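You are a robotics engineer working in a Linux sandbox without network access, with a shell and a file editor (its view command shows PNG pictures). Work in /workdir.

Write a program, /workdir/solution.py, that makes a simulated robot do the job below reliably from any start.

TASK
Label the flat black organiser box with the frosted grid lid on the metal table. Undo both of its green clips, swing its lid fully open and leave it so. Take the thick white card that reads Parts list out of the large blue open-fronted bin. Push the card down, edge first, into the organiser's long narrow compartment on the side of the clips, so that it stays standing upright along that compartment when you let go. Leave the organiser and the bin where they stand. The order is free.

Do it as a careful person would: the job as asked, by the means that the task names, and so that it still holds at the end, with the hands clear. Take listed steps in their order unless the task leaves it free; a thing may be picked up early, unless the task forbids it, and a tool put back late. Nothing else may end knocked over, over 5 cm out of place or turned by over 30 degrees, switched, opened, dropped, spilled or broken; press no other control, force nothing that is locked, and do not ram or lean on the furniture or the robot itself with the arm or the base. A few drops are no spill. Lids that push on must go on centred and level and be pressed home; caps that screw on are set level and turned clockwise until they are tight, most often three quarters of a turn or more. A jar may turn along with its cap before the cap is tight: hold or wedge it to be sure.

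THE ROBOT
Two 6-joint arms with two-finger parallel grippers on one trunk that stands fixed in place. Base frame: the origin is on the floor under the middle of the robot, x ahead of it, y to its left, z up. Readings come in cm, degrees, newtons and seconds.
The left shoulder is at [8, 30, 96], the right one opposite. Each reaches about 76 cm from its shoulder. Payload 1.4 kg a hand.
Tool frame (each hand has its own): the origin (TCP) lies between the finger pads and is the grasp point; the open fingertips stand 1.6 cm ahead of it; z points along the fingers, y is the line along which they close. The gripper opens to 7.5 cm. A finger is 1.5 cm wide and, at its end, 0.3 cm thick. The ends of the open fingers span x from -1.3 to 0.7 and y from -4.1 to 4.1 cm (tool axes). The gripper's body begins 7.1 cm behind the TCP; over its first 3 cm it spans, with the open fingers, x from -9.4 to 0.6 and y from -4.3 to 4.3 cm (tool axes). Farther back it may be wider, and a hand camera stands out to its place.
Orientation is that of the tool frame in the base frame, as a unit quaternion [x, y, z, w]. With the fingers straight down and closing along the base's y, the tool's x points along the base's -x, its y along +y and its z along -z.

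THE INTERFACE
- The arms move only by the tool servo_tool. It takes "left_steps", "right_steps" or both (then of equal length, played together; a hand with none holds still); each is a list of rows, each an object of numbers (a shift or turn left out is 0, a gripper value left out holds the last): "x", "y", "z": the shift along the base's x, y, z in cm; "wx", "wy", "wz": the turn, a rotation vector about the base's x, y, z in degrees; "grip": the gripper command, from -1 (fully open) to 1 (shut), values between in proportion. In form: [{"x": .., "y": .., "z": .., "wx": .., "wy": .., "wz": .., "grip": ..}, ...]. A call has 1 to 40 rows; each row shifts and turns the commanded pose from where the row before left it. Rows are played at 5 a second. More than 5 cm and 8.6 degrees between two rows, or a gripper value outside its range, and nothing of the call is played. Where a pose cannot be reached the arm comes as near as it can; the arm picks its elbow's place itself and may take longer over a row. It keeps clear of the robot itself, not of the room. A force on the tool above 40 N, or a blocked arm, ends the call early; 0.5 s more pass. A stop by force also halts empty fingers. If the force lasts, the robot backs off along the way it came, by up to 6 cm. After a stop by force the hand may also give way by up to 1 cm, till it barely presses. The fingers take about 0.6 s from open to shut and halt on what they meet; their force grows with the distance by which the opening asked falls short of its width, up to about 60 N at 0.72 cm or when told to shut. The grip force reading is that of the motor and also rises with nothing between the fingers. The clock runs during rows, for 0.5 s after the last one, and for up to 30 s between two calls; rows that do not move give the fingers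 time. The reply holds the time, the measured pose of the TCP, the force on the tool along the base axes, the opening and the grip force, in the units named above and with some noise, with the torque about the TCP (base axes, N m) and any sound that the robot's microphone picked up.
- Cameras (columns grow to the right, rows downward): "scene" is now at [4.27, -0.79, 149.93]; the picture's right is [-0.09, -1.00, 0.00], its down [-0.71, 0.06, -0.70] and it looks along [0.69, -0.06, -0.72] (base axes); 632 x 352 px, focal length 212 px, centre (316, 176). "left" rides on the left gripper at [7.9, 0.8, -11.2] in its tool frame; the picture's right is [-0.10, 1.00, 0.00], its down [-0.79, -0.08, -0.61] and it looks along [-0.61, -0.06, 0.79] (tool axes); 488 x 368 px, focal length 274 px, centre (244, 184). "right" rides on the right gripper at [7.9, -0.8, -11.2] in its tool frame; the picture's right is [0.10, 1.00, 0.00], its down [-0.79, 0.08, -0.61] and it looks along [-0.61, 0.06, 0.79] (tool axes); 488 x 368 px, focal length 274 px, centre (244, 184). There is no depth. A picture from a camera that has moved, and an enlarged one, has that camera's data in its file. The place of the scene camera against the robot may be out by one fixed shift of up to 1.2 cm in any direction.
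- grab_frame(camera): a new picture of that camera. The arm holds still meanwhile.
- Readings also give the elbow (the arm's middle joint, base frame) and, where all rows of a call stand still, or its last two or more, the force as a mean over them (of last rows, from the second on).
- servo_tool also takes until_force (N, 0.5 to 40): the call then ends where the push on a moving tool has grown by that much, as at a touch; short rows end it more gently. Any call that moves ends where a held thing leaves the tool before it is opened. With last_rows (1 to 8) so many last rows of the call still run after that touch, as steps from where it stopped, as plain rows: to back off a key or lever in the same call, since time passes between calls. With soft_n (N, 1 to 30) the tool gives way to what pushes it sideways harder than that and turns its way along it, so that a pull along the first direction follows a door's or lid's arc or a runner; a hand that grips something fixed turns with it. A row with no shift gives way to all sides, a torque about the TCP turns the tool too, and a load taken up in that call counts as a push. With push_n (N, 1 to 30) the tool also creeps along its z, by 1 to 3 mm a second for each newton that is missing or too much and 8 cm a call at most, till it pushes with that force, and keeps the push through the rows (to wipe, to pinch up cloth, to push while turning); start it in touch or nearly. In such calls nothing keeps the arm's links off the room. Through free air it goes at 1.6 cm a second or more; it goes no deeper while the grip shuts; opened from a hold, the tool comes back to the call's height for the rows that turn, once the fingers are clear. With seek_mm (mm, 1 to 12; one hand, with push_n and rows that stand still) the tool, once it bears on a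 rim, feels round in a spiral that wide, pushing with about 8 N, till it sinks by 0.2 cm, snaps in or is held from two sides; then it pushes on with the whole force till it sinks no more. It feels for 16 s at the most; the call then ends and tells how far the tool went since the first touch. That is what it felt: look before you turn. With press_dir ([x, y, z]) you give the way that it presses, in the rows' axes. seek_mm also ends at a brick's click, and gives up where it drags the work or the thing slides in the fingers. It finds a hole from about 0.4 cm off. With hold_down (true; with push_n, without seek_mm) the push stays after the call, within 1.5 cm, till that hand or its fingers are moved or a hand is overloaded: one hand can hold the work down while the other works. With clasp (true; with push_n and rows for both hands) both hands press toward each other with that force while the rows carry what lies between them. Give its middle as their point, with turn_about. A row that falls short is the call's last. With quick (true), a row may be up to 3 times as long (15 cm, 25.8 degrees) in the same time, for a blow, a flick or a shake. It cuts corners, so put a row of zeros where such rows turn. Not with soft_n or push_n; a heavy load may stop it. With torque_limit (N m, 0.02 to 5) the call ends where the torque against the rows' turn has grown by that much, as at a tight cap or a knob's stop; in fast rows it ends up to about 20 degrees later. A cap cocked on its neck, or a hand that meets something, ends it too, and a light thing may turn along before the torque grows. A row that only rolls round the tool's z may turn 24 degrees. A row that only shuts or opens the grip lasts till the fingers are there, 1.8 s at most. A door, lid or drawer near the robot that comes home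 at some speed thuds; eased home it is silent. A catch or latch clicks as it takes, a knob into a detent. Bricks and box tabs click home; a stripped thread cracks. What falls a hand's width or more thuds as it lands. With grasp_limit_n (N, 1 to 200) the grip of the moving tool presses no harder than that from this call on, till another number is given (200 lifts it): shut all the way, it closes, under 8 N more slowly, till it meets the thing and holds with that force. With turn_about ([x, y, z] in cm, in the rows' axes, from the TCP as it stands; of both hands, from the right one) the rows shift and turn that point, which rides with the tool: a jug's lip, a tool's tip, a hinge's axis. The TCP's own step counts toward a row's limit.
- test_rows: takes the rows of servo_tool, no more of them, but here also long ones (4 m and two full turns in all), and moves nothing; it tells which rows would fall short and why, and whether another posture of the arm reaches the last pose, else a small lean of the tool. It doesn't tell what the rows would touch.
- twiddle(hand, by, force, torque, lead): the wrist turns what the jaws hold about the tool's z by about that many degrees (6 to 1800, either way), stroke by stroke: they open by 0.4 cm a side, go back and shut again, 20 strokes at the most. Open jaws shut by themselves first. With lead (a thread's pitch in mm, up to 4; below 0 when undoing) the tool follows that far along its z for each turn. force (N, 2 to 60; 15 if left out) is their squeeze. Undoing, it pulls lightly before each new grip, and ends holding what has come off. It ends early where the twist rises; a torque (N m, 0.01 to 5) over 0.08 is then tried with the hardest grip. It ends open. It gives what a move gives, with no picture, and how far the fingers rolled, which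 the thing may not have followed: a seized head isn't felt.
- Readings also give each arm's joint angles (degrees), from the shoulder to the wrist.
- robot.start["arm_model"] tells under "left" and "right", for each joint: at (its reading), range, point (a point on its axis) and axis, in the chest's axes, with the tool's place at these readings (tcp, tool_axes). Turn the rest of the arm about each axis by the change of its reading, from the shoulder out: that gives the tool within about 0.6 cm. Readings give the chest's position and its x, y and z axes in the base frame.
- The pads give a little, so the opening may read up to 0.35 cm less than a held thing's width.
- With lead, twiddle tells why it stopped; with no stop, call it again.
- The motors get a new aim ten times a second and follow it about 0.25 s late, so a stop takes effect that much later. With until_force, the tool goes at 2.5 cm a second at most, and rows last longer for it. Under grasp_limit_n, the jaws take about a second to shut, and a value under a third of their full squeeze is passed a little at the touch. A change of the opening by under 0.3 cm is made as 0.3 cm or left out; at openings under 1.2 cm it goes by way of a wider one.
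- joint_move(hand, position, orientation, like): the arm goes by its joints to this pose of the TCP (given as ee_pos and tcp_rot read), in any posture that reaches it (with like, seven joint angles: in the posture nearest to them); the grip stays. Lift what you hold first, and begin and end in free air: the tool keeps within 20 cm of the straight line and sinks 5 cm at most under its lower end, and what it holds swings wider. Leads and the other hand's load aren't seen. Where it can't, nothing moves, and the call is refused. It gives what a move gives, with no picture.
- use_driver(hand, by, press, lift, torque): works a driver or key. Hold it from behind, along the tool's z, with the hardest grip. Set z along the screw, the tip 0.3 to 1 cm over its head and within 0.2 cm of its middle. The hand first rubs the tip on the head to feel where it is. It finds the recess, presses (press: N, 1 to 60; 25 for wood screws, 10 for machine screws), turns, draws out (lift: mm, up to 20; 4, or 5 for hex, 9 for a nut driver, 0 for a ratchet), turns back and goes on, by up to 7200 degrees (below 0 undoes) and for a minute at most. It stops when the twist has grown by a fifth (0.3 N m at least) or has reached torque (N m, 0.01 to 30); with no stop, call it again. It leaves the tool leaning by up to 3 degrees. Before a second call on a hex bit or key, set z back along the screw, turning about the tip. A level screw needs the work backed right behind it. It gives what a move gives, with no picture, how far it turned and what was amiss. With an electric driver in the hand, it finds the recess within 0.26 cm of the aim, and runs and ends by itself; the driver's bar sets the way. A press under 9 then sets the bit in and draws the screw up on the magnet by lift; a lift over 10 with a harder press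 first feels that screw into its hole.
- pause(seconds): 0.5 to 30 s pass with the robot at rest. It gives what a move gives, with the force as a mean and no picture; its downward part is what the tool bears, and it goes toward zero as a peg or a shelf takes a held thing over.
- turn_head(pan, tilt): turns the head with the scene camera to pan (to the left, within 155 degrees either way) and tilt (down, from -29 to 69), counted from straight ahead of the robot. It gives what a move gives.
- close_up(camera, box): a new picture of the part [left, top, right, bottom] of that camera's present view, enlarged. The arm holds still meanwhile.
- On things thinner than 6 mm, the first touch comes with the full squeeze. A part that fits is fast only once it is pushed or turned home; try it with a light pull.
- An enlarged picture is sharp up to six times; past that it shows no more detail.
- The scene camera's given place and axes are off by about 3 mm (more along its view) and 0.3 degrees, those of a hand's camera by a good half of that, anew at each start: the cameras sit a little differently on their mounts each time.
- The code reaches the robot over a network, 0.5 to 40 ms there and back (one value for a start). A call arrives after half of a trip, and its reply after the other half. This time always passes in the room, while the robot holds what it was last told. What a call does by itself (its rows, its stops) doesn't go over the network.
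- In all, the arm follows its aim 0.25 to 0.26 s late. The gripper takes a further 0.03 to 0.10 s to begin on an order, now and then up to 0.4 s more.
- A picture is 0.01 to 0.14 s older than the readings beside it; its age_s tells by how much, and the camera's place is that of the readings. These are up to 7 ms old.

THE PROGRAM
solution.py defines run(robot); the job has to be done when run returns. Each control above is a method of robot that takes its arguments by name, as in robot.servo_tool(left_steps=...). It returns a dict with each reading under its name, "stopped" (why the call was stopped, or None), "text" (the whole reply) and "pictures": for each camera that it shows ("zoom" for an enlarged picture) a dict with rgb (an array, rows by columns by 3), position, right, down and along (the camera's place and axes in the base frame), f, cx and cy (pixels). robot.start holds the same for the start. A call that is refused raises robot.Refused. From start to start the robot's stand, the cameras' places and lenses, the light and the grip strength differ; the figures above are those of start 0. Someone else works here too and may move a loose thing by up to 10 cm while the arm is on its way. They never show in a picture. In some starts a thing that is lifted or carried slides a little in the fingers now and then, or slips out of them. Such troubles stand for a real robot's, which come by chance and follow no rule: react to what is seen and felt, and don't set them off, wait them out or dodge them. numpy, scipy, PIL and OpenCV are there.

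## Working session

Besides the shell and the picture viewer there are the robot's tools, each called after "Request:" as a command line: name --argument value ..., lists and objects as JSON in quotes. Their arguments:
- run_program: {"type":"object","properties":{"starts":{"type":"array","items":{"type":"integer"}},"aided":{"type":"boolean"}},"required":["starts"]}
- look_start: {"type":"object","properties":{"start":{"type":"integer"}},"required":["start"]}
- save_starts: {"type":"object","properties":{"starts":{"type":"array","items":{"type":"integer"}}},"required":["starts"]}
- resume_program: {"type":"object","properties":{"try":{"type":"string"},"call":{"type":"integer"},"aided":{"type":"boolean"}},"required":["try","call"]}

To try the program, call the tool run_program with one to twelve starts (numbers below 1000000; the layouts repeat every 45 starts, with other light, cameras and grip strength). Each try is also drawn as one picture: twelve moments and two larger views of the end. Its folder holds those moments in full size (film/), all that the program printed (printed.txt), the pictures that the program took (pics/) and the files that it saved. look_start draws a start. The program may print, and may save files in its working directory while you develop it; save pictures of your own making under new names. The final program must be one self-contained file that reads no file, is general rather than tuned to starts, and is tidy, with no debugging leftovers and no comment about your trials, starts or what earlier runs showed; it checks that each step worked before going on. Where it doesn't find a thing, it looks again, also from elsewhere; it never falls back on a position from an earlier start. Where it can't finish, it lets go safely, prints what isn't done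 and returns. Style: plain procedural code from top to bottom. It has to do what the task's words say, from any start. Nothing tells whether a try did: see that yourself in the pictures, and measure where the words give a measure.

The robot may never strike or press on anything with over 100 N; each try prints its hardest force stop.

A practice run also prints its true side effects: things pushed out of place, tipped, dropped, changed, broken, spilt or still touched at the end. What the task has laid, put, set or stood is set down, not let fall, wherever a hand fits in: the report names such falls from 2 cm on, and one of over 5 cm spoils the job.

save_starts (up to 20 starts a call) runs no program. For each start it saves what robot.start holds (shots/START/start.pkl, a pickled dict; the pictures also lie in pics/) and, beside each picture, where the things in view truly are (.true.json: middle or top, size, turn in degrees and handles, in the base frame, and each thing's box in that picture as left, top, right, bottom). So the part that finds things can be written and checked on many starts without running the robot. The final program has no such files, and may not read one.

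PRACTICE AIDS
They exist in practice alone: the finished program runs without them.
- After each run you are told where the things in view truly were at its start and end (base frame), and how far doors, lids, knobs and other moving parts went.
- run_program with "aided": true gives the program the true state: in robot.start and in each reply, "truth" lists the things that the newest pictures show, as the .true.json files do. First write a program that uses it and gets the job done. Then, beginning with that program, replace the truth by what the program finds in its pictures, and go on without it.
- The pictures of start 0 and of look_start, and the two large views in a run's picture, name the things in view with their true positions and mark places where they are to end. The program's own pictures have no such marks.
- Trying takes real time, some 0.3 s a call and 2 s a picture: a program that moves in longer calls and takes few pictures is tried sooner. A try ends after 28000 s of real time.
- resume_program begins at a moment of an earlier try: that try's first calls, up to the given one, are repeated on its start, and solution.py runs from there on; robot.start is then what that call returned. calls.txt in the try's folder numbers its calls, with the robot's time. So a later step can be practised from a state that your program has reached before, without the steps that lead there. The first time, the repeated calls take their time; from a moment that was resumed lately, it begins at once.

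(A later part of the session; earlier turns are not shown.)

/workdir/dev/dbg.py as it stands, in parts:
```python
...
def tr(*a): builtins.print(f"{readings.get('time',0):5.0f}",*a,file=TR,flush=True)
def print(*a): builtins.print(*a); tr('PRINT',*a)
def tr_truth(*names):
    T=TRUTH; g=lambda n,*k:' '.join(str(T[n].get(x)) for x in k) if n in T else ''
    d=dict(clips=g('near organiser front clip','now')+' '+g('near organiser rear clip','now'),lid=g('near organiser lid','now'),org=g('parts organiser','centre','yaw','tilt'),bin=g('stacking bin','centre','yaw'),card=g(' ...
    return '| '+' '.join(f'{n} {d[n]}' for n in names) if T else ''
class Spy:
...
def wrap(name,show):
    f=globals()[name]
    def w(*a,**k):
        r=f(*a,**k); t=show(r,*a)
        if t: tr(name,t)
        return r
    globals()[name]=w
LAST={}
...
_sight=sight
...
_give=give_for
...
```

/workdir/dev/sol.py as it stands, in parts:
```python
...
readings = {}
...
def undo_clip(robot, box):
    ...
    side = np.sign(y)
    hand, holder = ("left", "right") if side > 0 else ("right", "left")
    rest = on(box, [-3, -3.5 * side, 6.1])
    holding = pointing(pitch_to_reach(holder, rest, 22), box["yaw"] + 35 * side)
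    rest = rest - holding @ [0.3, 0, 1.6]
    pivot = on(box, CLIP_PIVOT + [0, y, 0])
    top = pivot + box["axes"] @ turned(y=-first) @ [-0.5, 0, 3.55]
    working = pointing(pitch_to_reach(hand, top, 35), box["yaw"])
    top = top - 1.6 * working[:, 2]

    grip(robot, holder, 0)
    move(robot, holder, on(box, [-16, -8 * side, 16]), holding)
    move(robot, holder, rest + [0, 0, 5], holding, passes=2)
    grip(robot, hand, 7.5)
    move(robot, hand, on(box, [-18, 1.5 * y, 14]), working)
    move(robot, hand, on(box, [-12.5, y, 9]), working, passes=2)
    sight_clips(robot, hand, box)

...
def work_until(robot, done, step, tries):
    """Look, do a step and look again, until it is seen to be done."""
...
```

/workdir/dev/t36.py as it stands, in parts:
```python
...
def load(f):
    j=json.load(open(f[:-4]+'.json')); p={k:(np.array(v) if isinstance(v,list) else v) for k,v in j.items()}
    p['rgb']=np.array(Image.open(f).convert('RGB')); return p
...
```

```bash
cd /workdir; cat dev/dbg.py; echo ------; cat dev/t34.py; echo ------; cat dev/t35.py; echo -----; cat dev/t36.py; echo ----; cat dev/sumc.sh; ls runs | tail -20
```

```text
import pickle, inspect, builtins
np.set_printoptions(precision=2,suppress=True,linewidth=170)
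ARM={'left': {'at': [0.08, 26.69, 0.0, 93.19, 59.76, 90.38, -0.24], 'range': [[-148.0, 173.0], [-88.0, 118.0], [0.0, 0.0], [2.0, 175.0], [-88.0, 88.0], [2.0, 178.0], [-118.0, 118.0]], 'point': [[6.0, 30.0, -4.09], [8.0, 29.99, 0.0], [8.0, 29.99, 0.0], [19.86, 29.98, 23.59], [44.09, 29.94, 16.58], [48.09, 29.94, 9.21], [44.16, 29.97, 5.65]], 'axis': [[0.0, 0.0, -1.0], [0.0015, 1.0, 0.0], [0.0, 0.0, 0.0], [0.0015, 1.0, 0.0], [0.0015, 1.0, 0.0], [1.0, -0.0015, 0.0062], [-0.0062, -0.0066, 1.0]], 'slides': [False, False, False, False, False, False, False], 'tcp': [39.84, 30.08, -7.47], 'tool_axes': [[-1.0, 0.0057, -0.0062], [0.0057, 1.0, 0.0066], [0.0062, 0.0066, -1.0]]}, 'right': {'at': [-0.27, 26.86, 0.0, 93.34, 60.54, 89.94, -0.31], 'range': [[-148.0, 173.0], [-88.0, 118.0], [0.0, 0.0], [2.0, 175.0], [-88.0, 88.0], [2.0, 178.0], [-118.0, 118.0]], 'point': [[6.0, -30.0, -4.09], [8.0, -30.01, 0.0], [8.0, -30.01, 0.0], [19.93, -30.06, 23.55], [44.12, -30.17, 16.41], [47.97, -30.19, 8.96], [43.98, -30.17, 5.48]], 'axis': [[0.0, 0.0, 1.0], [0.0046, 1.0, 0.0], [0.0, 0.0, 0.0], [0.0046, 1.0, 0.0], [0.0046, 1.0, 0.0], [-0.9999, 0.0046, 0.0131], [-0.0131, 0.0012, -0.9999]], 'slides': [False, False, False, False, False, False, False], 'tcp': [39.41, -30.16, -7.56], 'tool_axes': [[-0.9999, -0.0008, 0.0131], [-0.0008, 1.0, 0.0012], [-0.0131, 0.0012, -0.9999]]}}
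LOG=[]; TRUTH={}; TR=open('trace.txt','w')
def tr(*a): builtins.print(f"{readings.get('time',0):5.0f}",*a,file=TR,flush=True)
def print(*a): builtins.print(*a); tr('PRINT',*a)
def tr_truth(*names):
    T=TRUTH; g=lambda n,*k:' '.join(str(T[n].get(x)) for x in k) if n in T else ''
    d=dict(clips=g('near organiser front clip','now')+' '+g('near organiser rear clip','now'),lid=g('near organiser lid','now'),org=g('parts organiser','centre','yaw','tilt'),bin=g('stacking bin','centre','yaw'),card=g('parts manual','centre','yaw','tilt','foot_top_z'))
    return '| '+' '.join(f'{n} {d[n]}' for n in names) if T else ''
class Spy:
    def __init__(s,r): s.r=r; s.start=dict(r.start); s.Refused=r.Refused; s.start['arm_model']=s.start.get('arm_model') or ARM; s.note(r.start,'start')
    def note(s,rep,name):
        for t in rep.get('truth') or []:
            old=TRUTH.get(t['name'])
            if old and 'yaw' in t and 'tilt' in t and 'centre' in t and 'near org' not in t['name'] and np.linalg.norm(np.subtract(old['centre'],t['centre']))>1.0 and not(t['name']=='parts manual' and 0.7<rep.get('left_finger_gap',readings['left_finger_gap'])<1.6):
                tr('JUMP',t['name'],old['centre'],'->',t['centre'],t['yaw'],t['tilt'],'L',rep.get('left_ee_pos'),'R',rep.get('right_ee_pos'))
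            TRUTH[t['name']]=t
        by=[f.function for f in inspect.stack(0)[2:12]]
        for c,p in (rep.get('pictures') or {}).items():
            LOG.append(dict(cam=c,pic=p,r={k:v for k,v in readings.items() if k not in('pictures','truth','text')},truth=dict(TRUTH),by=by))
        if name=='servo_tool':
            odd=[l for l in rep['text'].split('\n') if not l.startswith(('time','left_','right_','chest','head','left joints','right joints','stops so far'))]
            if odd: tr('NOTE',[b for b in by if b not in('play','shift','move','w','g')][:1],' '.join(odd)[:200])
            if 'touch_down' in by or (by[:3]==['play','shift','undo_clip']): tr('   _',rep['left_ee_pos'],rep['right_ee_pos'],rep['left_force'][2],rep['right_force'][2],tr_truth('org'))
            if 'swing_lid' in by: tr('   ;',rep['right_ee_pos'],rep['right_force'],tr_truth('lid','org'))
            if 'move_card' in by: tr('   .',rep['left_ee_pos'],rep['left_finger_gap'],tr_truth('card'),[round(a) for a in rep['left_joint angles']],tr_truth('bin'))
    def __getattr__(s,n):
        f=getattr(s.r,n)
        def g(**k):
            rep=f(**k); s.note(rep,n); return rep
        return g
def wrap(name,show):
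    f=globals()[name]
    def w(*a,**k):
        r=f(*a,**k); t=show(r,*a)
        if t: tr(name,t)
        return r
    globals()[name]=w
LAST={}
wrap('fit',lambda r,*a:LAST.update(fit=r))
_sight=sight
def sight(*a,**k):
    try: return _sight(*a,**k)
    finally: tr('sight',a[1],a[3].__name__,LAST['fit'][0],round(LAST['fit'][1],2))
wrap('find_organiser',lambda b,*a:f"{b['origin']} {b['yaw']:.1f} {b['clips']} {tr_truth('org','clips','lid')}")
wrap('lid_angle',lambda r,*a:str(r))
wrap('find_bin_and_card',lambda r,*a:f"{r[0]['origin']} {r[0]['yaw']:.1f} {r[1]['origin']} {turn_between(turned(z=90),r[1]['axes'])} {LAST['fit'][1]:.2f} {tr_truth('bin','card')}")
wrap('stance',lambda r,*a:f"{r[0]} {r[1]} {tr_truth('card')}" if inspect.stack(0)[2].function!='stands' or 1 else '')
_give=give_for
def give_for(robot,hand,force):
    f=inspect.stack(0)[1]
    if f.function=='swing_clip': tr('   ,',hand,round(f.frame.f_locals['angle']),f.frame.f_locals['force'],tr_truth('clips','org'),readings[hand+'_force'])
    return _give(robot,hand,force)
wrap('see_held_card',lambda r,robot,held:f"moved in hand {r[1]['axes'].T@tool('left')[1]@(r[2]['origin']-held['origin'])} {r[1]['axes'].T@tool('left')[1]@turn_between(held['axes'],r[2]['axes'])}")
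_con=contrast
def contrast(*a):
    r=_con(*a)
    if inspect.currentframe().f_back.f_code.co_name=='confirm_card': tr('confirm',round(r))
    return r
_run=run
def run(robot):
    try: _run(Spy(robot))
    finally:
        tr('END',tr_truth('org','clips','lid','bin','card')); pickle.dump(LOG,open('log.pkl','wb'))
------

def run(robot):
    robot=Spy(robot); readings.update(robot.start)
    work_until(robot, clips_undone, undo_clip, tries=7)
    tr('END',tr_truth('org','clips'))
------

_play=play
def play(robot,hand,rows,**o):
    _play(robot,hand,rows,**o)
    by=[f.function for f in inspect.stack(0)[1:6]]
    if 'undo_clip' in by and 'touch_down' not in by and hand=='right':
        box=BOX[0]; p,a=tool('right')
        tr('P',[b for b in by if b not in('shift','w')][0][:10].ljust(10),box['axes'].T@(p+a@[0,0,1.6]-box['origin']),readings['right_finger_gap'],readings['right_force'],tr_truth('clips'))
BOX=[None]
_gc=grip_clip
def grip_clip(robot,hand):
    picture(robot,hand)
    try: _gc(robot,hand)
    finally: picture(robot,hand)
def run(robot):
    robot=Spy(robot); readings.update(robot.start)
    box=BOX[0]=find_organiser(robot)
    try: undo_clip(robot,box)
    except RuntimeError as e: print(e)
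    find_organiser(robot)
-----
import sys,glob,json,importlib.util,numpy as np,cv2
from PIL import Image
spec=importlib.util.spec_from_file_location('sol','/workdir/dev/sol.py'); S=importlib.util.module_from_spec(spec); spec.loader.exec_module(S)
np.set_printoptions(precision=2,suppress=True,linewidth=170)
def load(f):
    j=json.load(open(f[:-4]+'.json')); p={k:(np.array(v) if isinstance(v,list) else v) for k,v in j.items()}
    p['rgb']=np.array(Image.open(f).convert('RGB')); return p
def tcp_of(pic,hand):
    s=1 if hand=='right' else -1
    C=np.array([[0.10*s,1,0],[-0.79,0.08*s,-0.61],[-0.61,0.06*s,0.79]])
    A=np.array([pic['right'],pic['down'],pic['along']]).T@np.linalg.inv(C.T)
    return pic['position']-A@[7.9,-0.8*s,-11.2],A
if __name__=='__main__':
    ims=[];k=0
    for f in sorted(glob.glob(sys.argv[1]+'/pics/*.png'))[3:]:
        cam=f[:-4].split('_')[-1]; pic=load(f)
        if cam=='scene': whole=pic
        elif cam=='zoom':
            spots,pose=S.clip_pairs(whole)[0]; box=S.fit_organiser(whole,spots,pose,pic)
        elif cam=='right':
            k+=1
            if k not in (2,4): continue
            tcp,A=tcp_of(pic,cam); S.tool=lambda h:(tcp,A); S.picture=lambda r,c:pic
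            off,tilt=S.sight_clips(None,cam,box); print(off,S.turn_between(np.eye(3),tilt))
            sol=(S.clip_solids(box,box['clips'])-tcp-off)@tilt+tcp
            im=cv2.resize(pic['rgb'],None,fx=2,fy=2,interpolation=cv2.INTER_CUBIC).copy()
            g=cv2.resize(np.clip(S.greenness(pic)*3,0,255).astype(np.uint8),None,fx=2,fy=2); g=np.dstack([g]*3).copy()
            for p in S.outline(pic,sol)[1]:
                for t in (im,g): cv2.circle(t,tuple(int(v) for v in np.round(p*2+0.5)),1,(255,0,0),-1)
            ims.append(np.hstack([im[120:440,300:],g[120:440,300:]]))
            if k==4: break
    Image.fromarray(np.vstack(ims)).save('tmp/m2.png')
----
#!/bin/bash
for d in /workdir/runs/$1; do t=$d/trace.txt; printf "%s: " $(basename $d)
grep -E '   ,' $t | awk '{if($3!=h||$4+0<l-20){if(h)printf "F%s->%s; ",m,l;h=$3;m=0;printf "%s ",h}; if($5+0>m&&$4+0<40)m=$5+0; l=$4+0} END{printf "F%s->%s  ",m,l}'
grep find_org $t | sed -E 's/.*\| org \[([-0-9.]+), ([-0-9.]+), 87.5\] ([-0-9.]+) 0 clips ([-0-9.]+) ([-0-9.]+).*/\1 \2 \3 \4 \5/' | awk 'NR==1{x=$1;y=$2;next}{printf "(%.1f %.1f %d|%d %d) ",$1-x,$2-y,$3,$4,$5}END{print ""}'
grep -E 'NOTE|JUMP|PRINT' $t | grep -v 'heard: click$' | grep -v 'The clips are undone' | cut -c1-160
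done
055_start11115
055_start12216
055_start2206
055_start3307
055_start4408
055_start5509
055_start6610
055_start7711
055_start8812
055_start9913
056_start6610
057_start4408
058_start101
058_start104
058_start4408
058_start6610
058_start70
058_start91
058_start96
058_start98
```

```bash
cd /workdir; cat runs/058_start98/trace.txt | grep -v '   _' | cut -c1-200 | head -70; ls runs/058_start98/pics | head -60; ls runs | wc -l; ls -d runs/059* runs/060* 2>/dev/null
```

```text
    5 find_organiser [ 59.25 -10.14  84.75] 0.1 [0.57 0.18] | org [59.0, -10.0, 87.5] 0.0 0 clips 0.0 0.0 lid -0.0
   17 sight left greenness [-1.39  4.61  0.55 -1.43 -2.89 -4.73] 0.26
   28 sight left greenness [ 0.2   1.09 -0.3  -1.57 -1.45 -8.13] 0.61
   34    , left 0 2.5 | clips 0.0 0.1 org [59.0, -10.0, 87.5] 0.0 0 [-4.4, 5.3, 0.8]
   35    , left 7 2 | clips 0.0 3.2 org [59.0, -10.0, 87.5] 0.0 0 [6.7, -3.5, 3.8]
   36    , left 9 3 | clips 0.0 5.7 org [59.0, -10.0, 87.5] 0.0 0 [6.4, -3.7, 4.0]
   36    , left 11 4 | clips 0.0 7.0 org [59.0, -10.0, 87.5] 0.0 0 [2.3, 0.4, 1.7]
   37    , left 12 5 | clips 0.0 7.6 org [59.0, -10.0, 87.5] 0.0 0 [6.4, -2.4, 3.5]
   38    , left 22 2 | clips 0.0 16.5 org [59.0, -10.0, 87.5] 0.0 0 [6.3, -2.4, 3.2]
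   39    , left 38 2 | clips 0.0 34.8 org [59.0, -10.0, 87.5] 0.0 0 [4.0, -3.9, 3.0]
   40    , left 68 2 | clips 0.0 65.2 org [59.0, -10.0, 87.5] 0.0 0 [1.9, -2.9, 2.6]
   42    , left 79 2 | clips 0.0 75.0 org [59.0, -10.0, 87.5] 0.0 0 [-1.2, 0.6, 5.9]
   43    , left 80 3 | clips 0.0 75.0 org [59.0, -10.0, 87.5] 0.0 0 [-1.8, -1.0, 6.5]
   44    , left 80 4 | clips 0.0 75.0 org [59.0, -10.0, 87.5] 0.0 0 [-1.3, -2.1, 6.2]
   60 find_organiser [ 59.27 -10.14  84.73] 0.2 [-0.52 73.87] | org [59.0, -10.0, 87.5] 0.0 0 clips 0.0 75.0 lid -0.0
   73 sight right greenness [ 0.32 -0.33  0.66  3.03 -3.89  6.43] 0.67
   82 sight right greenness [ 0.27 -0.34  0.71  3.37 -3.44  6.54] 0.66
   88    , right -1 2.5 | clips -0.0 75.0 org [59.0, -10.0, 87.5] 0.0 0 [-2.0, -0.1, 0.5]
   89    , right 5 2 | clips 2.1 75.0 org [59.0, -10.0, 87.5] 0.0 0 [4.6, 1.3, 0.0]
   90    , right 7 3 | clips 3.9 75.0 org [59.0, -10.0, 87.5] 0.0 0 [7.2, 2.0, 0.2]
   91    , right 28 2 | clips 21.8 75.0 org [59.0, -10.0, 87.5] 0.0 0 [5.0, 1.7, 0.3]
   91 NOTE ['swing_clip'] stopped in row 3 (right hand): the held thing left the tool; the commanded pose is now the measured one
   98 PRINT Looking again: the right hand was stopped: stopped in row 3 (right hand): the held thing left the tool; the commanded pose is now the measured one
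  107 find_organiser [59.18 -9.88 85.12] 1.4 [48.85 74.16] | org [59.0, -10.0, 87.5] 0.0 0 clips 43.8 75.0 lid -0.0
  119 sight right greenness [-0.63 -0.47  0.93  4.94 -7.72  8.28] 0.51
  129 sight right greenness [-0.54 -0.41  0.89  4.89 -7.51  8.2 ] 0.48
  142 PRINT Looking again: the fingers missed the clip
  152 find_organiser [59.13 -9.88 85.14] 1.3 [48.82 73.93] | org [59.0, -10.0, 87.5] 0.0 0 clips 44.1 75.0 lid -0.0
  164 sight right greenness [-0.5  -0.42  0.93  4.94 -7.12  8.21] 0.47
  174 sight right greenness [ 0.65 -0.35  1.05  5.73  3.36  6.85] 0.7
  187 PRINT Looking again: the fingers missed the clip
  196 find_organiser [59.14 -9.89 85.14] 1.3 [49.1  73.85] | org [59.0, -10.0, 87.5] 0.0 0 clips 44.4 75.0 lid -0.0
  208 sight right greenness [ 0.37 -0.62  1.26  6.88  2.4   8.21] 0.67
  218 sight right greenness [ 0.52 -0.58  1.16  7.49  2.82  6.43] 0.7
  231 PRINT Looking again: the fingers missed the clip
  241 find_organiser [59.18 -9.94 85.08] 1.1 [49.13 74.4 ] | org [59.0, -10.0, 87.5] 0.0 0 clips 44.7 75.0 lid -0.0
  252 sight right greenness [-0.38 -0.43  0.9   4.98 -6.62  8.46] 0.51
  263 sight right greenness [-0.38 -0.41  0.88  5.07 -6.67  8.53] 0.48
  276 PRINT Looking again: the fingers missed the clip
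  285 find_organiser [ 59.18 -10.16  84.97] 0.8 [49.36 75.21] | org [59.1, -10.1, 87.5] 0.0 0 clips 48.1 75.0 lid -0.0
  297 sight right greenness [ 0.01 -0.25  0.9   4.38 -3.91  8.01] 0.49
  307 sight right greenness [ 0.01 -0.22  0.92  4.31 -3.78  7.96] 0.47
  320 PRINT Looking again: the fingers missed the clip
  330 find_organiser [ 59.19 -10.26  84.9 ] 0.9 [49.13 74.92] | org [59.1, -10.1, 87.5] 1.0 0 clips 48.8 75.0 lid -0.0
000_left.json
000_left.png
000_right.json
000_right.png
000_scene.json
000_scene.png
005_scene.json
005_scene.png
006_zoom.json
006_zoom.png
017_left.json
017_left.png
028_left.json
028_left.png
059_scene.json
059_scene.png
060_zoom.json
060_zoom.png
071_right.json
071_right.png
080_right.json
080_right.png
103_scene.json
103_scene.png
104_zoom.json
104_zoom.png
114_right.json
114_right.png
125_right.json
125_right.png
141_scene.json
141_scene.png
142_zoom.json
142_zoom.png
152_right.json
152_right.png
162_right.json
162_right.png
178_scene.json
178_scene.png
179_zoom.json
179_zoom.png
189_right.json
189_right.png
199_right.json
199_right.png
214_scene.json
214_scene.png
215_zoom.json
215_zoom.png
224_right.json
224_right.png
234_right.json
234_right.png
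250_scene.json
250_scene.png
251_zoom.json
251_zoom.png
260_right.json
260_right.png
183
```

```bash
cd /workdir; cat runs/058_start98/pics/080_right.json; echo; ls runs/057_start4408 runs/058_start98; python3 dev/t36.py runs/058_start98; sed -n 76,84p runs/058_start98/calls.txt | cut -c1-220
```

```text
{"position": [34.12, -18.68, 98.45], "right": [-0.0811, 0.9952, -0.0544], "down": [0.2828, 0.0753, 0.9562], "along": [0.9557, 0.0622, -0.2876], "f": 274.1, "cx": 244.0, "cy": 184.0, "age_s": 0.033}
runs/057_start4408:
calls.txt
film
film.png
pics
printed.txt
solution.py
trace.txt

runs/058_start98:
calls.txt
film
film.png
pics
printed.txt
solution.py
trace.txt
[0.58 0.22 0.69] [ 2.26 -2.54 -1.87]
[0.35 0.13 0.57] [ 3.19 -6.12 -0.28]
76 92.8 s servo_tool
77 93.7 s servo_tool
78 94.7 s servo_tool
79 96.6 s servo_tool
80 97.5 s servo_tool
81 99.0 s servo_tool
82 100.9 s servo_tool
83 103.4 s servo_tool
84 107.2 s servo_tool
```

```bash
cd /workdir; cat dev/logs.py; ls runs/*/log.pkl | wc -l; grep -h 'sight .* greenness' runs/05[0-8]*/trace.txt | awk '{print $NF}' | sort -n | awk '{a[NR]=$1}END{for(i=0;i<=10;i++)printf "%s ",a[int(1+i*(NR-1)/10)];print NR}'
```

```text
import pickle,glob,cv2,numpy as np
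def entries(pattern,by=None,cam=None):
    for d in sorted(glob.glob('/workdir/runs/'+pattern)):
        try: L=pickle.load(open(d+'/log.pkl','rb'))
        except Exception: continue
        for i,e in enumerate(L):
            if (by is None or by in e['by']) and (cam is None or e['cam']==cam):
                e['name']=d.split('/')[-1].replace('start','s')+f':{i}'; e['i']=i; e['L']=L; yield e
def sheet(ims,cols,name='/workdir/tmp/a.png',k=1):
    h=max(i.shape[0] for i in ims); w=max(i.shape[1] for i in ims); rows=(len(ims)+cols-1)//cols
    W=np.zeros((h*rows,w*cols,3),np.uint8)
    for n,i in enumerate(ims): W[n//cols*h:n//cols*h+i.shape[0],n%cols*w:n%cols*w+i.shape[1]]=i
    cv2.imwrite(name,cv2.resize(W[:,:,::-1],None,fx=k,fy=k,interpolation=cv2.INTER_AREA))
def mark(pic,pts,text='',k=1):
    im=cv2.resize(np.ascontiguousarray(pic['rgb']),None,fx=k,fy=k,interpolation=cv2.INTER_CUBIC)
    for q in pts: cv2.circle(im,tuple(np.round(((q+.5)*k-.5)*16).astype(int)),12,(255,0,0),-1,cv2.LINE_AA,4)
    cv2.putText(im,text,(3,12),0,.45,(255,255,0),1); return im
116
0.26 0.47 0.57 0.7 0.89 0.95 0.97 0.97 0.98 0.98 1.0 105
```

```bash
cd /workdir; ls runs/*/log.pkl | tail -4; cat > dev/t37.py <<'EOF'
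import sys,glob,pickle,json,numpy as np
from PIL import Image
np.set_printoptions(precision=3,suppress=True,linewidth=170)
d=sorted(glob.glob('/workdir/runs/*/log.pkl'))[-1][:-8]; print(d)
L=pickle.load(open(d+'/log.pkl','rb'))
fs=sorted(glob.glob(d+'/pics/*.json'))
E=[e for e in L if e['cam']=='right'][1:4]
for e,f in zip(E,[f for f in fs if f.endswith('right.json')][1:4]):
    j=json.load(open(f)); print(f,j); print({k:v for k,v in e['pic'].items() if k!='rgb'})
    im=np.array(Image.open(f[:-5]+'.png').convert('RGB')); print(np.abs(im.astype(int)-e['pic']['rgb']).max(), e['pic']['rgb'].dtype)
EOF
python3 dev/t37.py
```

```text
runs/051_start89/log.pkl
runs/053_start0/log.pkl
runs/053_start1/log.pkl
runs/053_start3/log.pkl
/workdir/runs/053_start3
/workdir/runs/053_start3/pics/017_right.json {'position': [33.45, -18.5, 99.2], 'right': [-0.0848, 0.9947, -0.0585], 'down': [0.2938, 0.0811, 0.9525], 'along': [0.9521, 0.0635, -0.2991], 'f': 274.1, 'cx': 244.0, 'cy': 184.0, 'age_s': 0.039}
{'position': array([ 33.45, -18.5 ,  99.2 ]), 'right': array([-0.085,  0.995, -0.059]), 'down': array([0.294, 0.081, 0.953]), 'along': array([ 0.952,  0.064, -0.299]), 'f': 274.1, 'cx': 244.0, 'cy': 184.0, 'age_s': 0.039}
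0 uint8
/workdir/runs/053_start3/pics/030_right.json {'position': [33.5, -18.5, 99.22], 'right': [-0.0845, 0.9948, -0.058], 'down': [0.2928, 0.0805, 0.9528], 'along': [0.9524, 0.0635, -0.298], 'f': 274.1, 'cx': 244.0, 'cy': 184.0, 'age_s': 0.034}
{'position': array([ 33.5 , -18.5 ,  99.22]), 'right': array([-0.085,  0.995, -0.058]), 'down': array([0.293, 0.081, 0.953]), 'along': array([ 0.952,  0.064, -0.298]), 'f': 274.1, 'cx': 244.0, 'cy': 184.0, 'age_s': 0.034}
0 uint8
/workdir/runs/053_start3/pics/129_right.json {'position': [33.57, -22.36, 96.97], 'right': [-0.2511, -0.1048, -0.9623], 'down': [-0.6339, 0.7691, 0.0818], 'along': [0.7315, 0.6306, -0.2595], 'f': 274.1, 'cx': 244.0, 'cy': 184.0, 'age_s': 0.049}
{'position': array([ 33.57, -22.36,  96.97]), 'right': array([-0.251, -0.105, -0.962]), 'down': array([-0.634,  0.769,  0.082]), 'along': array([ 0.732,  0.631, -0.26 ]), 'f': 274.1, 'cx': 244.0, 'cy': 184.0, 'age_s': 0.049}
0 uint8
```

```bash
cd /workdir; python3 - <<'EOF'
s=open('dev/sol.py').read()
old='''    top = top - 1.6 * working[:, 2]
'''
new='''    deeper = min(first / 30, 1)  # a clip that is part way open points at the fingers and gives them less to hold
    top = top + (deeper - 1.6) * working[:, 2]
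'''
assert old in s
open('dev/sol.py','w').write(s.replace(old,new))
d=open('dev/dbg.py').read()
d=d.replace("wrap('fit',lambda r,*a:LAST.update(fit=r))","wrap('fit',lambda r,*a:LAST.update(fit=r,all=LAST.get('all',[])+[r]))")
d=d.replace("    try: return _sight(*a,**k)\n    finally: tr('sight',a[1],a[3].__name__,LAST['fit'][0],round(LAST['fit'][1],2))",
"    LAST['all']=[]\n    try: return _sight(*a,**k)\n    finally: b=max(LAST['all'],key=lambda r:r[1]); tr('sight',a[1],a[3].__name__,b[0],round(b[1],2))")
open('dev/dbg.py','w').write(d)
EOF
cat dev/sol.py dev/dbg.py dev/t35.py > solution.py; sed -n 84,92p runs/058_start98/calls.txt
```

```text
84 107.2 s servo_tool
85 107.2 s grab_frame
86 107.2 s close_up
87 108.2 s servo_tool
88 111.7 s servo_tool
89 113.3 s servo_tool
90 114.0 s servo_tool
91 114.9 s servo_tool
92 117.0 s servo_tool
```

Request:
resume_program --try "058_start98" --call 86 --aided true

```text
start 98: the program ran to its end; ended at 154 s after 43 calls; force stops 0; side effects: none; picture: runs/059_start98/film.png
truly, at the start (base frame, cm): near organiser front clip middle [50.7, -18.0, 89.3], turned to 0.0 degrees (shut 0.0, open 75.0); near organiser rear clip middle [50.7, -2.0, 89.3], turned to 0.0 degrees (shut 0.0, open 75.0); near organiser lid middle [58.6, -10.0, 90.4], turned to -0.0 degrees (shut 0.0, open 105.0); parts manual middle [61.0, 13.9, 93.6], turned -90.0 degrees; stacking bin middle [61.0, 22.0, 91.2], turned -90.0 degrees; parts organiser middle [59.0, -10.0, 87.5], turned 0.0 degrees; front pull cord middle [78.7, -17.5, 86.1]; cabinet latch middle [47.6, 59.7, 59.5], turned to -0.0 degrees (shut 0.0, open 90.0); control cabinet door middle [48.0, 37.1, 47.0], turned to 0.0 degrees (shut 0.0, open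 115.0); round flask middle [81.8, 39.5, 91.8], turned -90.0 degrees
truly, at the end (base frame, cm): near organiser front clip middle [49.2, -17.9, 87.0], turned to 75.0 degrees (shut 0.0, open 75.0); near organiser rear clip middle [49.2, -1.9, 87.0], turned to 75.0 degrees (shut 0.0, open 75.0); near organiser lid middle [58.6, -9.9, 90.4], turned to -0.0 degrees (shut 0.0, open 105.0); parts manual middle [61.0, 13.9, 93.6], turned -90.0 degrees; near organiser compartment top [55.3, -9.9, 85.4], turned 0.0 degrees; stacking bin middle [61.0, 22.0, 91.2], turned -90.0 degrees
truly, parts that move: near organiser front clip turns from 0 (shut) to 75 (open) degrees: 0 at the start, 0 to 75 on the way, 75 at the end; near organiser rear clip turns from 0 (shut) to 75 (open) degrees: 0 at the start, 0 to 75 on the way, 75 at the end; near organiser lid turns from 0 (shut) to 105 (open) degrees: -0 at the start, -0 to -0 on the way, -0 at the end; cabinet latch turns from 0 (shut) to 90 (open) degrees: -0 at the start, -0 to -0 on the way, -0 at the end; control cabinet door turns from 0 (shut) to 115 (open) degrees: 0 at the start, 0 to 0 on the way, 0 at the end; waffle iron lid turns from 0 (shut) to 100 (open) degrees: -0 at the start, -0 to -0 on the way, -0 at the end; browning dial turns from 0 (shut) to 240 (open) degrees: 0 at the start, 0 to 0 on the way, 0 at the end
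```

```bash
cd /workdir; grep -v '   _' runs/059_start98/trace.txt | cut -c1-170
```

```text
  107 find_organiser [59.14 -9.88 85.15] 1.4 [48.75 74.  ] | org  clips 43.8 75.0 lid -0.0
  115 P grip       [-31.6  -27.43  18.03] 7.5 [0.2, 1.1, -2.2] | clips 43.8 75.0
  117 P move       [-17.55 -12.11  12.65] 7.5 [-4.4, -2.0, -2.4] | clips 43.8 75.0
  118 P move       [-11.6   -8.13   7.96] 7.5 [-6.1, -2.3, -2.0] | clips 43.8 75.0
  119 P move       [-11.45  -7.9    7.84] 7.5 [-2.6, -1.5, 0.3] | clips 43.8 75.0
  119 sight right greenness [ 1.02  0.17  0.78  2.75  3.59 -2.83] 0.82
  129 sight right greenness [ 0.34  0.13  0.59  3.18 -5.88 -0.34] 0.86
  130 P grip       [-11.27  -7.85   7.9 ] 5.6 [-1.0, -0.7, 1.5] | clips 43.9 75.0
  131 P move       [-11.56  -8.06   4.07] 5.6 [-4.4, -1.6, 0.2] | clips 43.9 75.0
  132 P move       [-11.4   -8.14   4.25] 5.6 [-0.1, -0.1, 0.6] | clips 43.9 75.0
  133 P move       [-11.18  -8.22   2.87] 5.6 [-5.8, -1.9, -0.6] | clips 44.0 75.0
  135 P grip       [-10.93  -8.37   2.92] 4.0 [-1.1, 0.1, 0.4] | clips 43.7 75.0
  135    , right 49 2.5 | clips 43.7 75.0 org [59.0, -9.9, 87.5] 0.0 0 [-1.1, 0.1, 0.4]
  136 P swing_clip [-11.52  -8.25   1.9 ] 4.0 [3.7, 2.1, 2.8] | clips 59.7 75.0
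  136    , right 66 2 | clips 59.7 75.0 org [59.0, -9.9, 87.5] 0.0 0 [3.7, 2.1, 2.8]
  137 P swing_clip [-11.67  -8.23   0.78] 4.0 [3.8, 0.7, 1.9] | clips 75.0 75.0
  137    , right 82 2 | clips 75.0 75.0 org [59.0, -9.9, 87.5] 0.0 0 [3.8, 0.7, 1.9]
  138 P swing_clip [-11.59  -8.24   0.73] 4.0 [3.9, 1.0, 3.4] | clips 75.0 75.0
  138    , right 83 3 | clips 75.0 75.0 org [59.0, -9.9, 87.5] 0.0 0 [3.9, 1.0, 3.4]
  139 P swing_clip [-11.6   -8.25   0.69] 4.0 [-0.3, -0.9, 3.2] | clips 75.0 75.0
  139    , right 84 4 | clips 75.0 75.0 org [59.0, -9.9, 87.5] 0.0 0 [-0.3, -0.9, 3.2]
  140 P swing_clip [-11.57  -8.32   0.65] 4.0 [-3.3, -1.6, 4.3] | clips 75.0 75.0
  140 P swing_clip [-11.51  -8.37   0.69] 4.0 [2.8, 1.2, 1.4] | clips 75.0 75.0
  141 P grip       [-11.52  -8.36   0.69] 5.6 [2.9, 1.2, 1.1] | clips 75.0 75.0
  142 P undo_clip  [-14.68  -8.35   5.27] 5.6 [1.1, 0.3, -0.8] | clips 75.0 75.0
  154 find_organiser [ 59.19 -10.11  84.84] -0.2 [74.21 74.65] | org [59.0, -9.9, 87.5] 0.0 0 clips 75.0 75.0 lid -0.0
```

```bash
cd /workdir; cat > dev/t38.py <<'EOF'

_give2=give_for
CUT={}
def give_for(robot,hand,force):
    f=inspect.stack(0)[1]
    if f.function=='swing_clip':
        a=f.frame.f_locals['angle']
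        tr('   ,',hand,round(a),f.frame.f_locals['force'],tr_truth('clips','org'),readings[hand+'_force'])
        if hand in CUT and a>CUT[hand]:
            del CUT[hand]; raise RuntimeError('cut')
    return _give(robot,hand,force)
def run(robot):
    robot=Spy(robot); readings.update(robot.start)
    rng=np.random.default_rng(int(abs(readings['left_ee_pos'][0]*1000+readings['right_ee_pos'][2]*77)))
    CUT.update(left=rng.uniform(12,45),right=rng.uniform(12,45))
    try: work_until(robot, clips_undone, undo_clip, tries=7)
    except RuntimeError as e: print('GAVE UP',e)
    tr('END',tr_truth('org','clips'))
EOF
cat dev/sol.py dev/dbg.py dev/t38.py > solution.py
```

```text
(no output)
```

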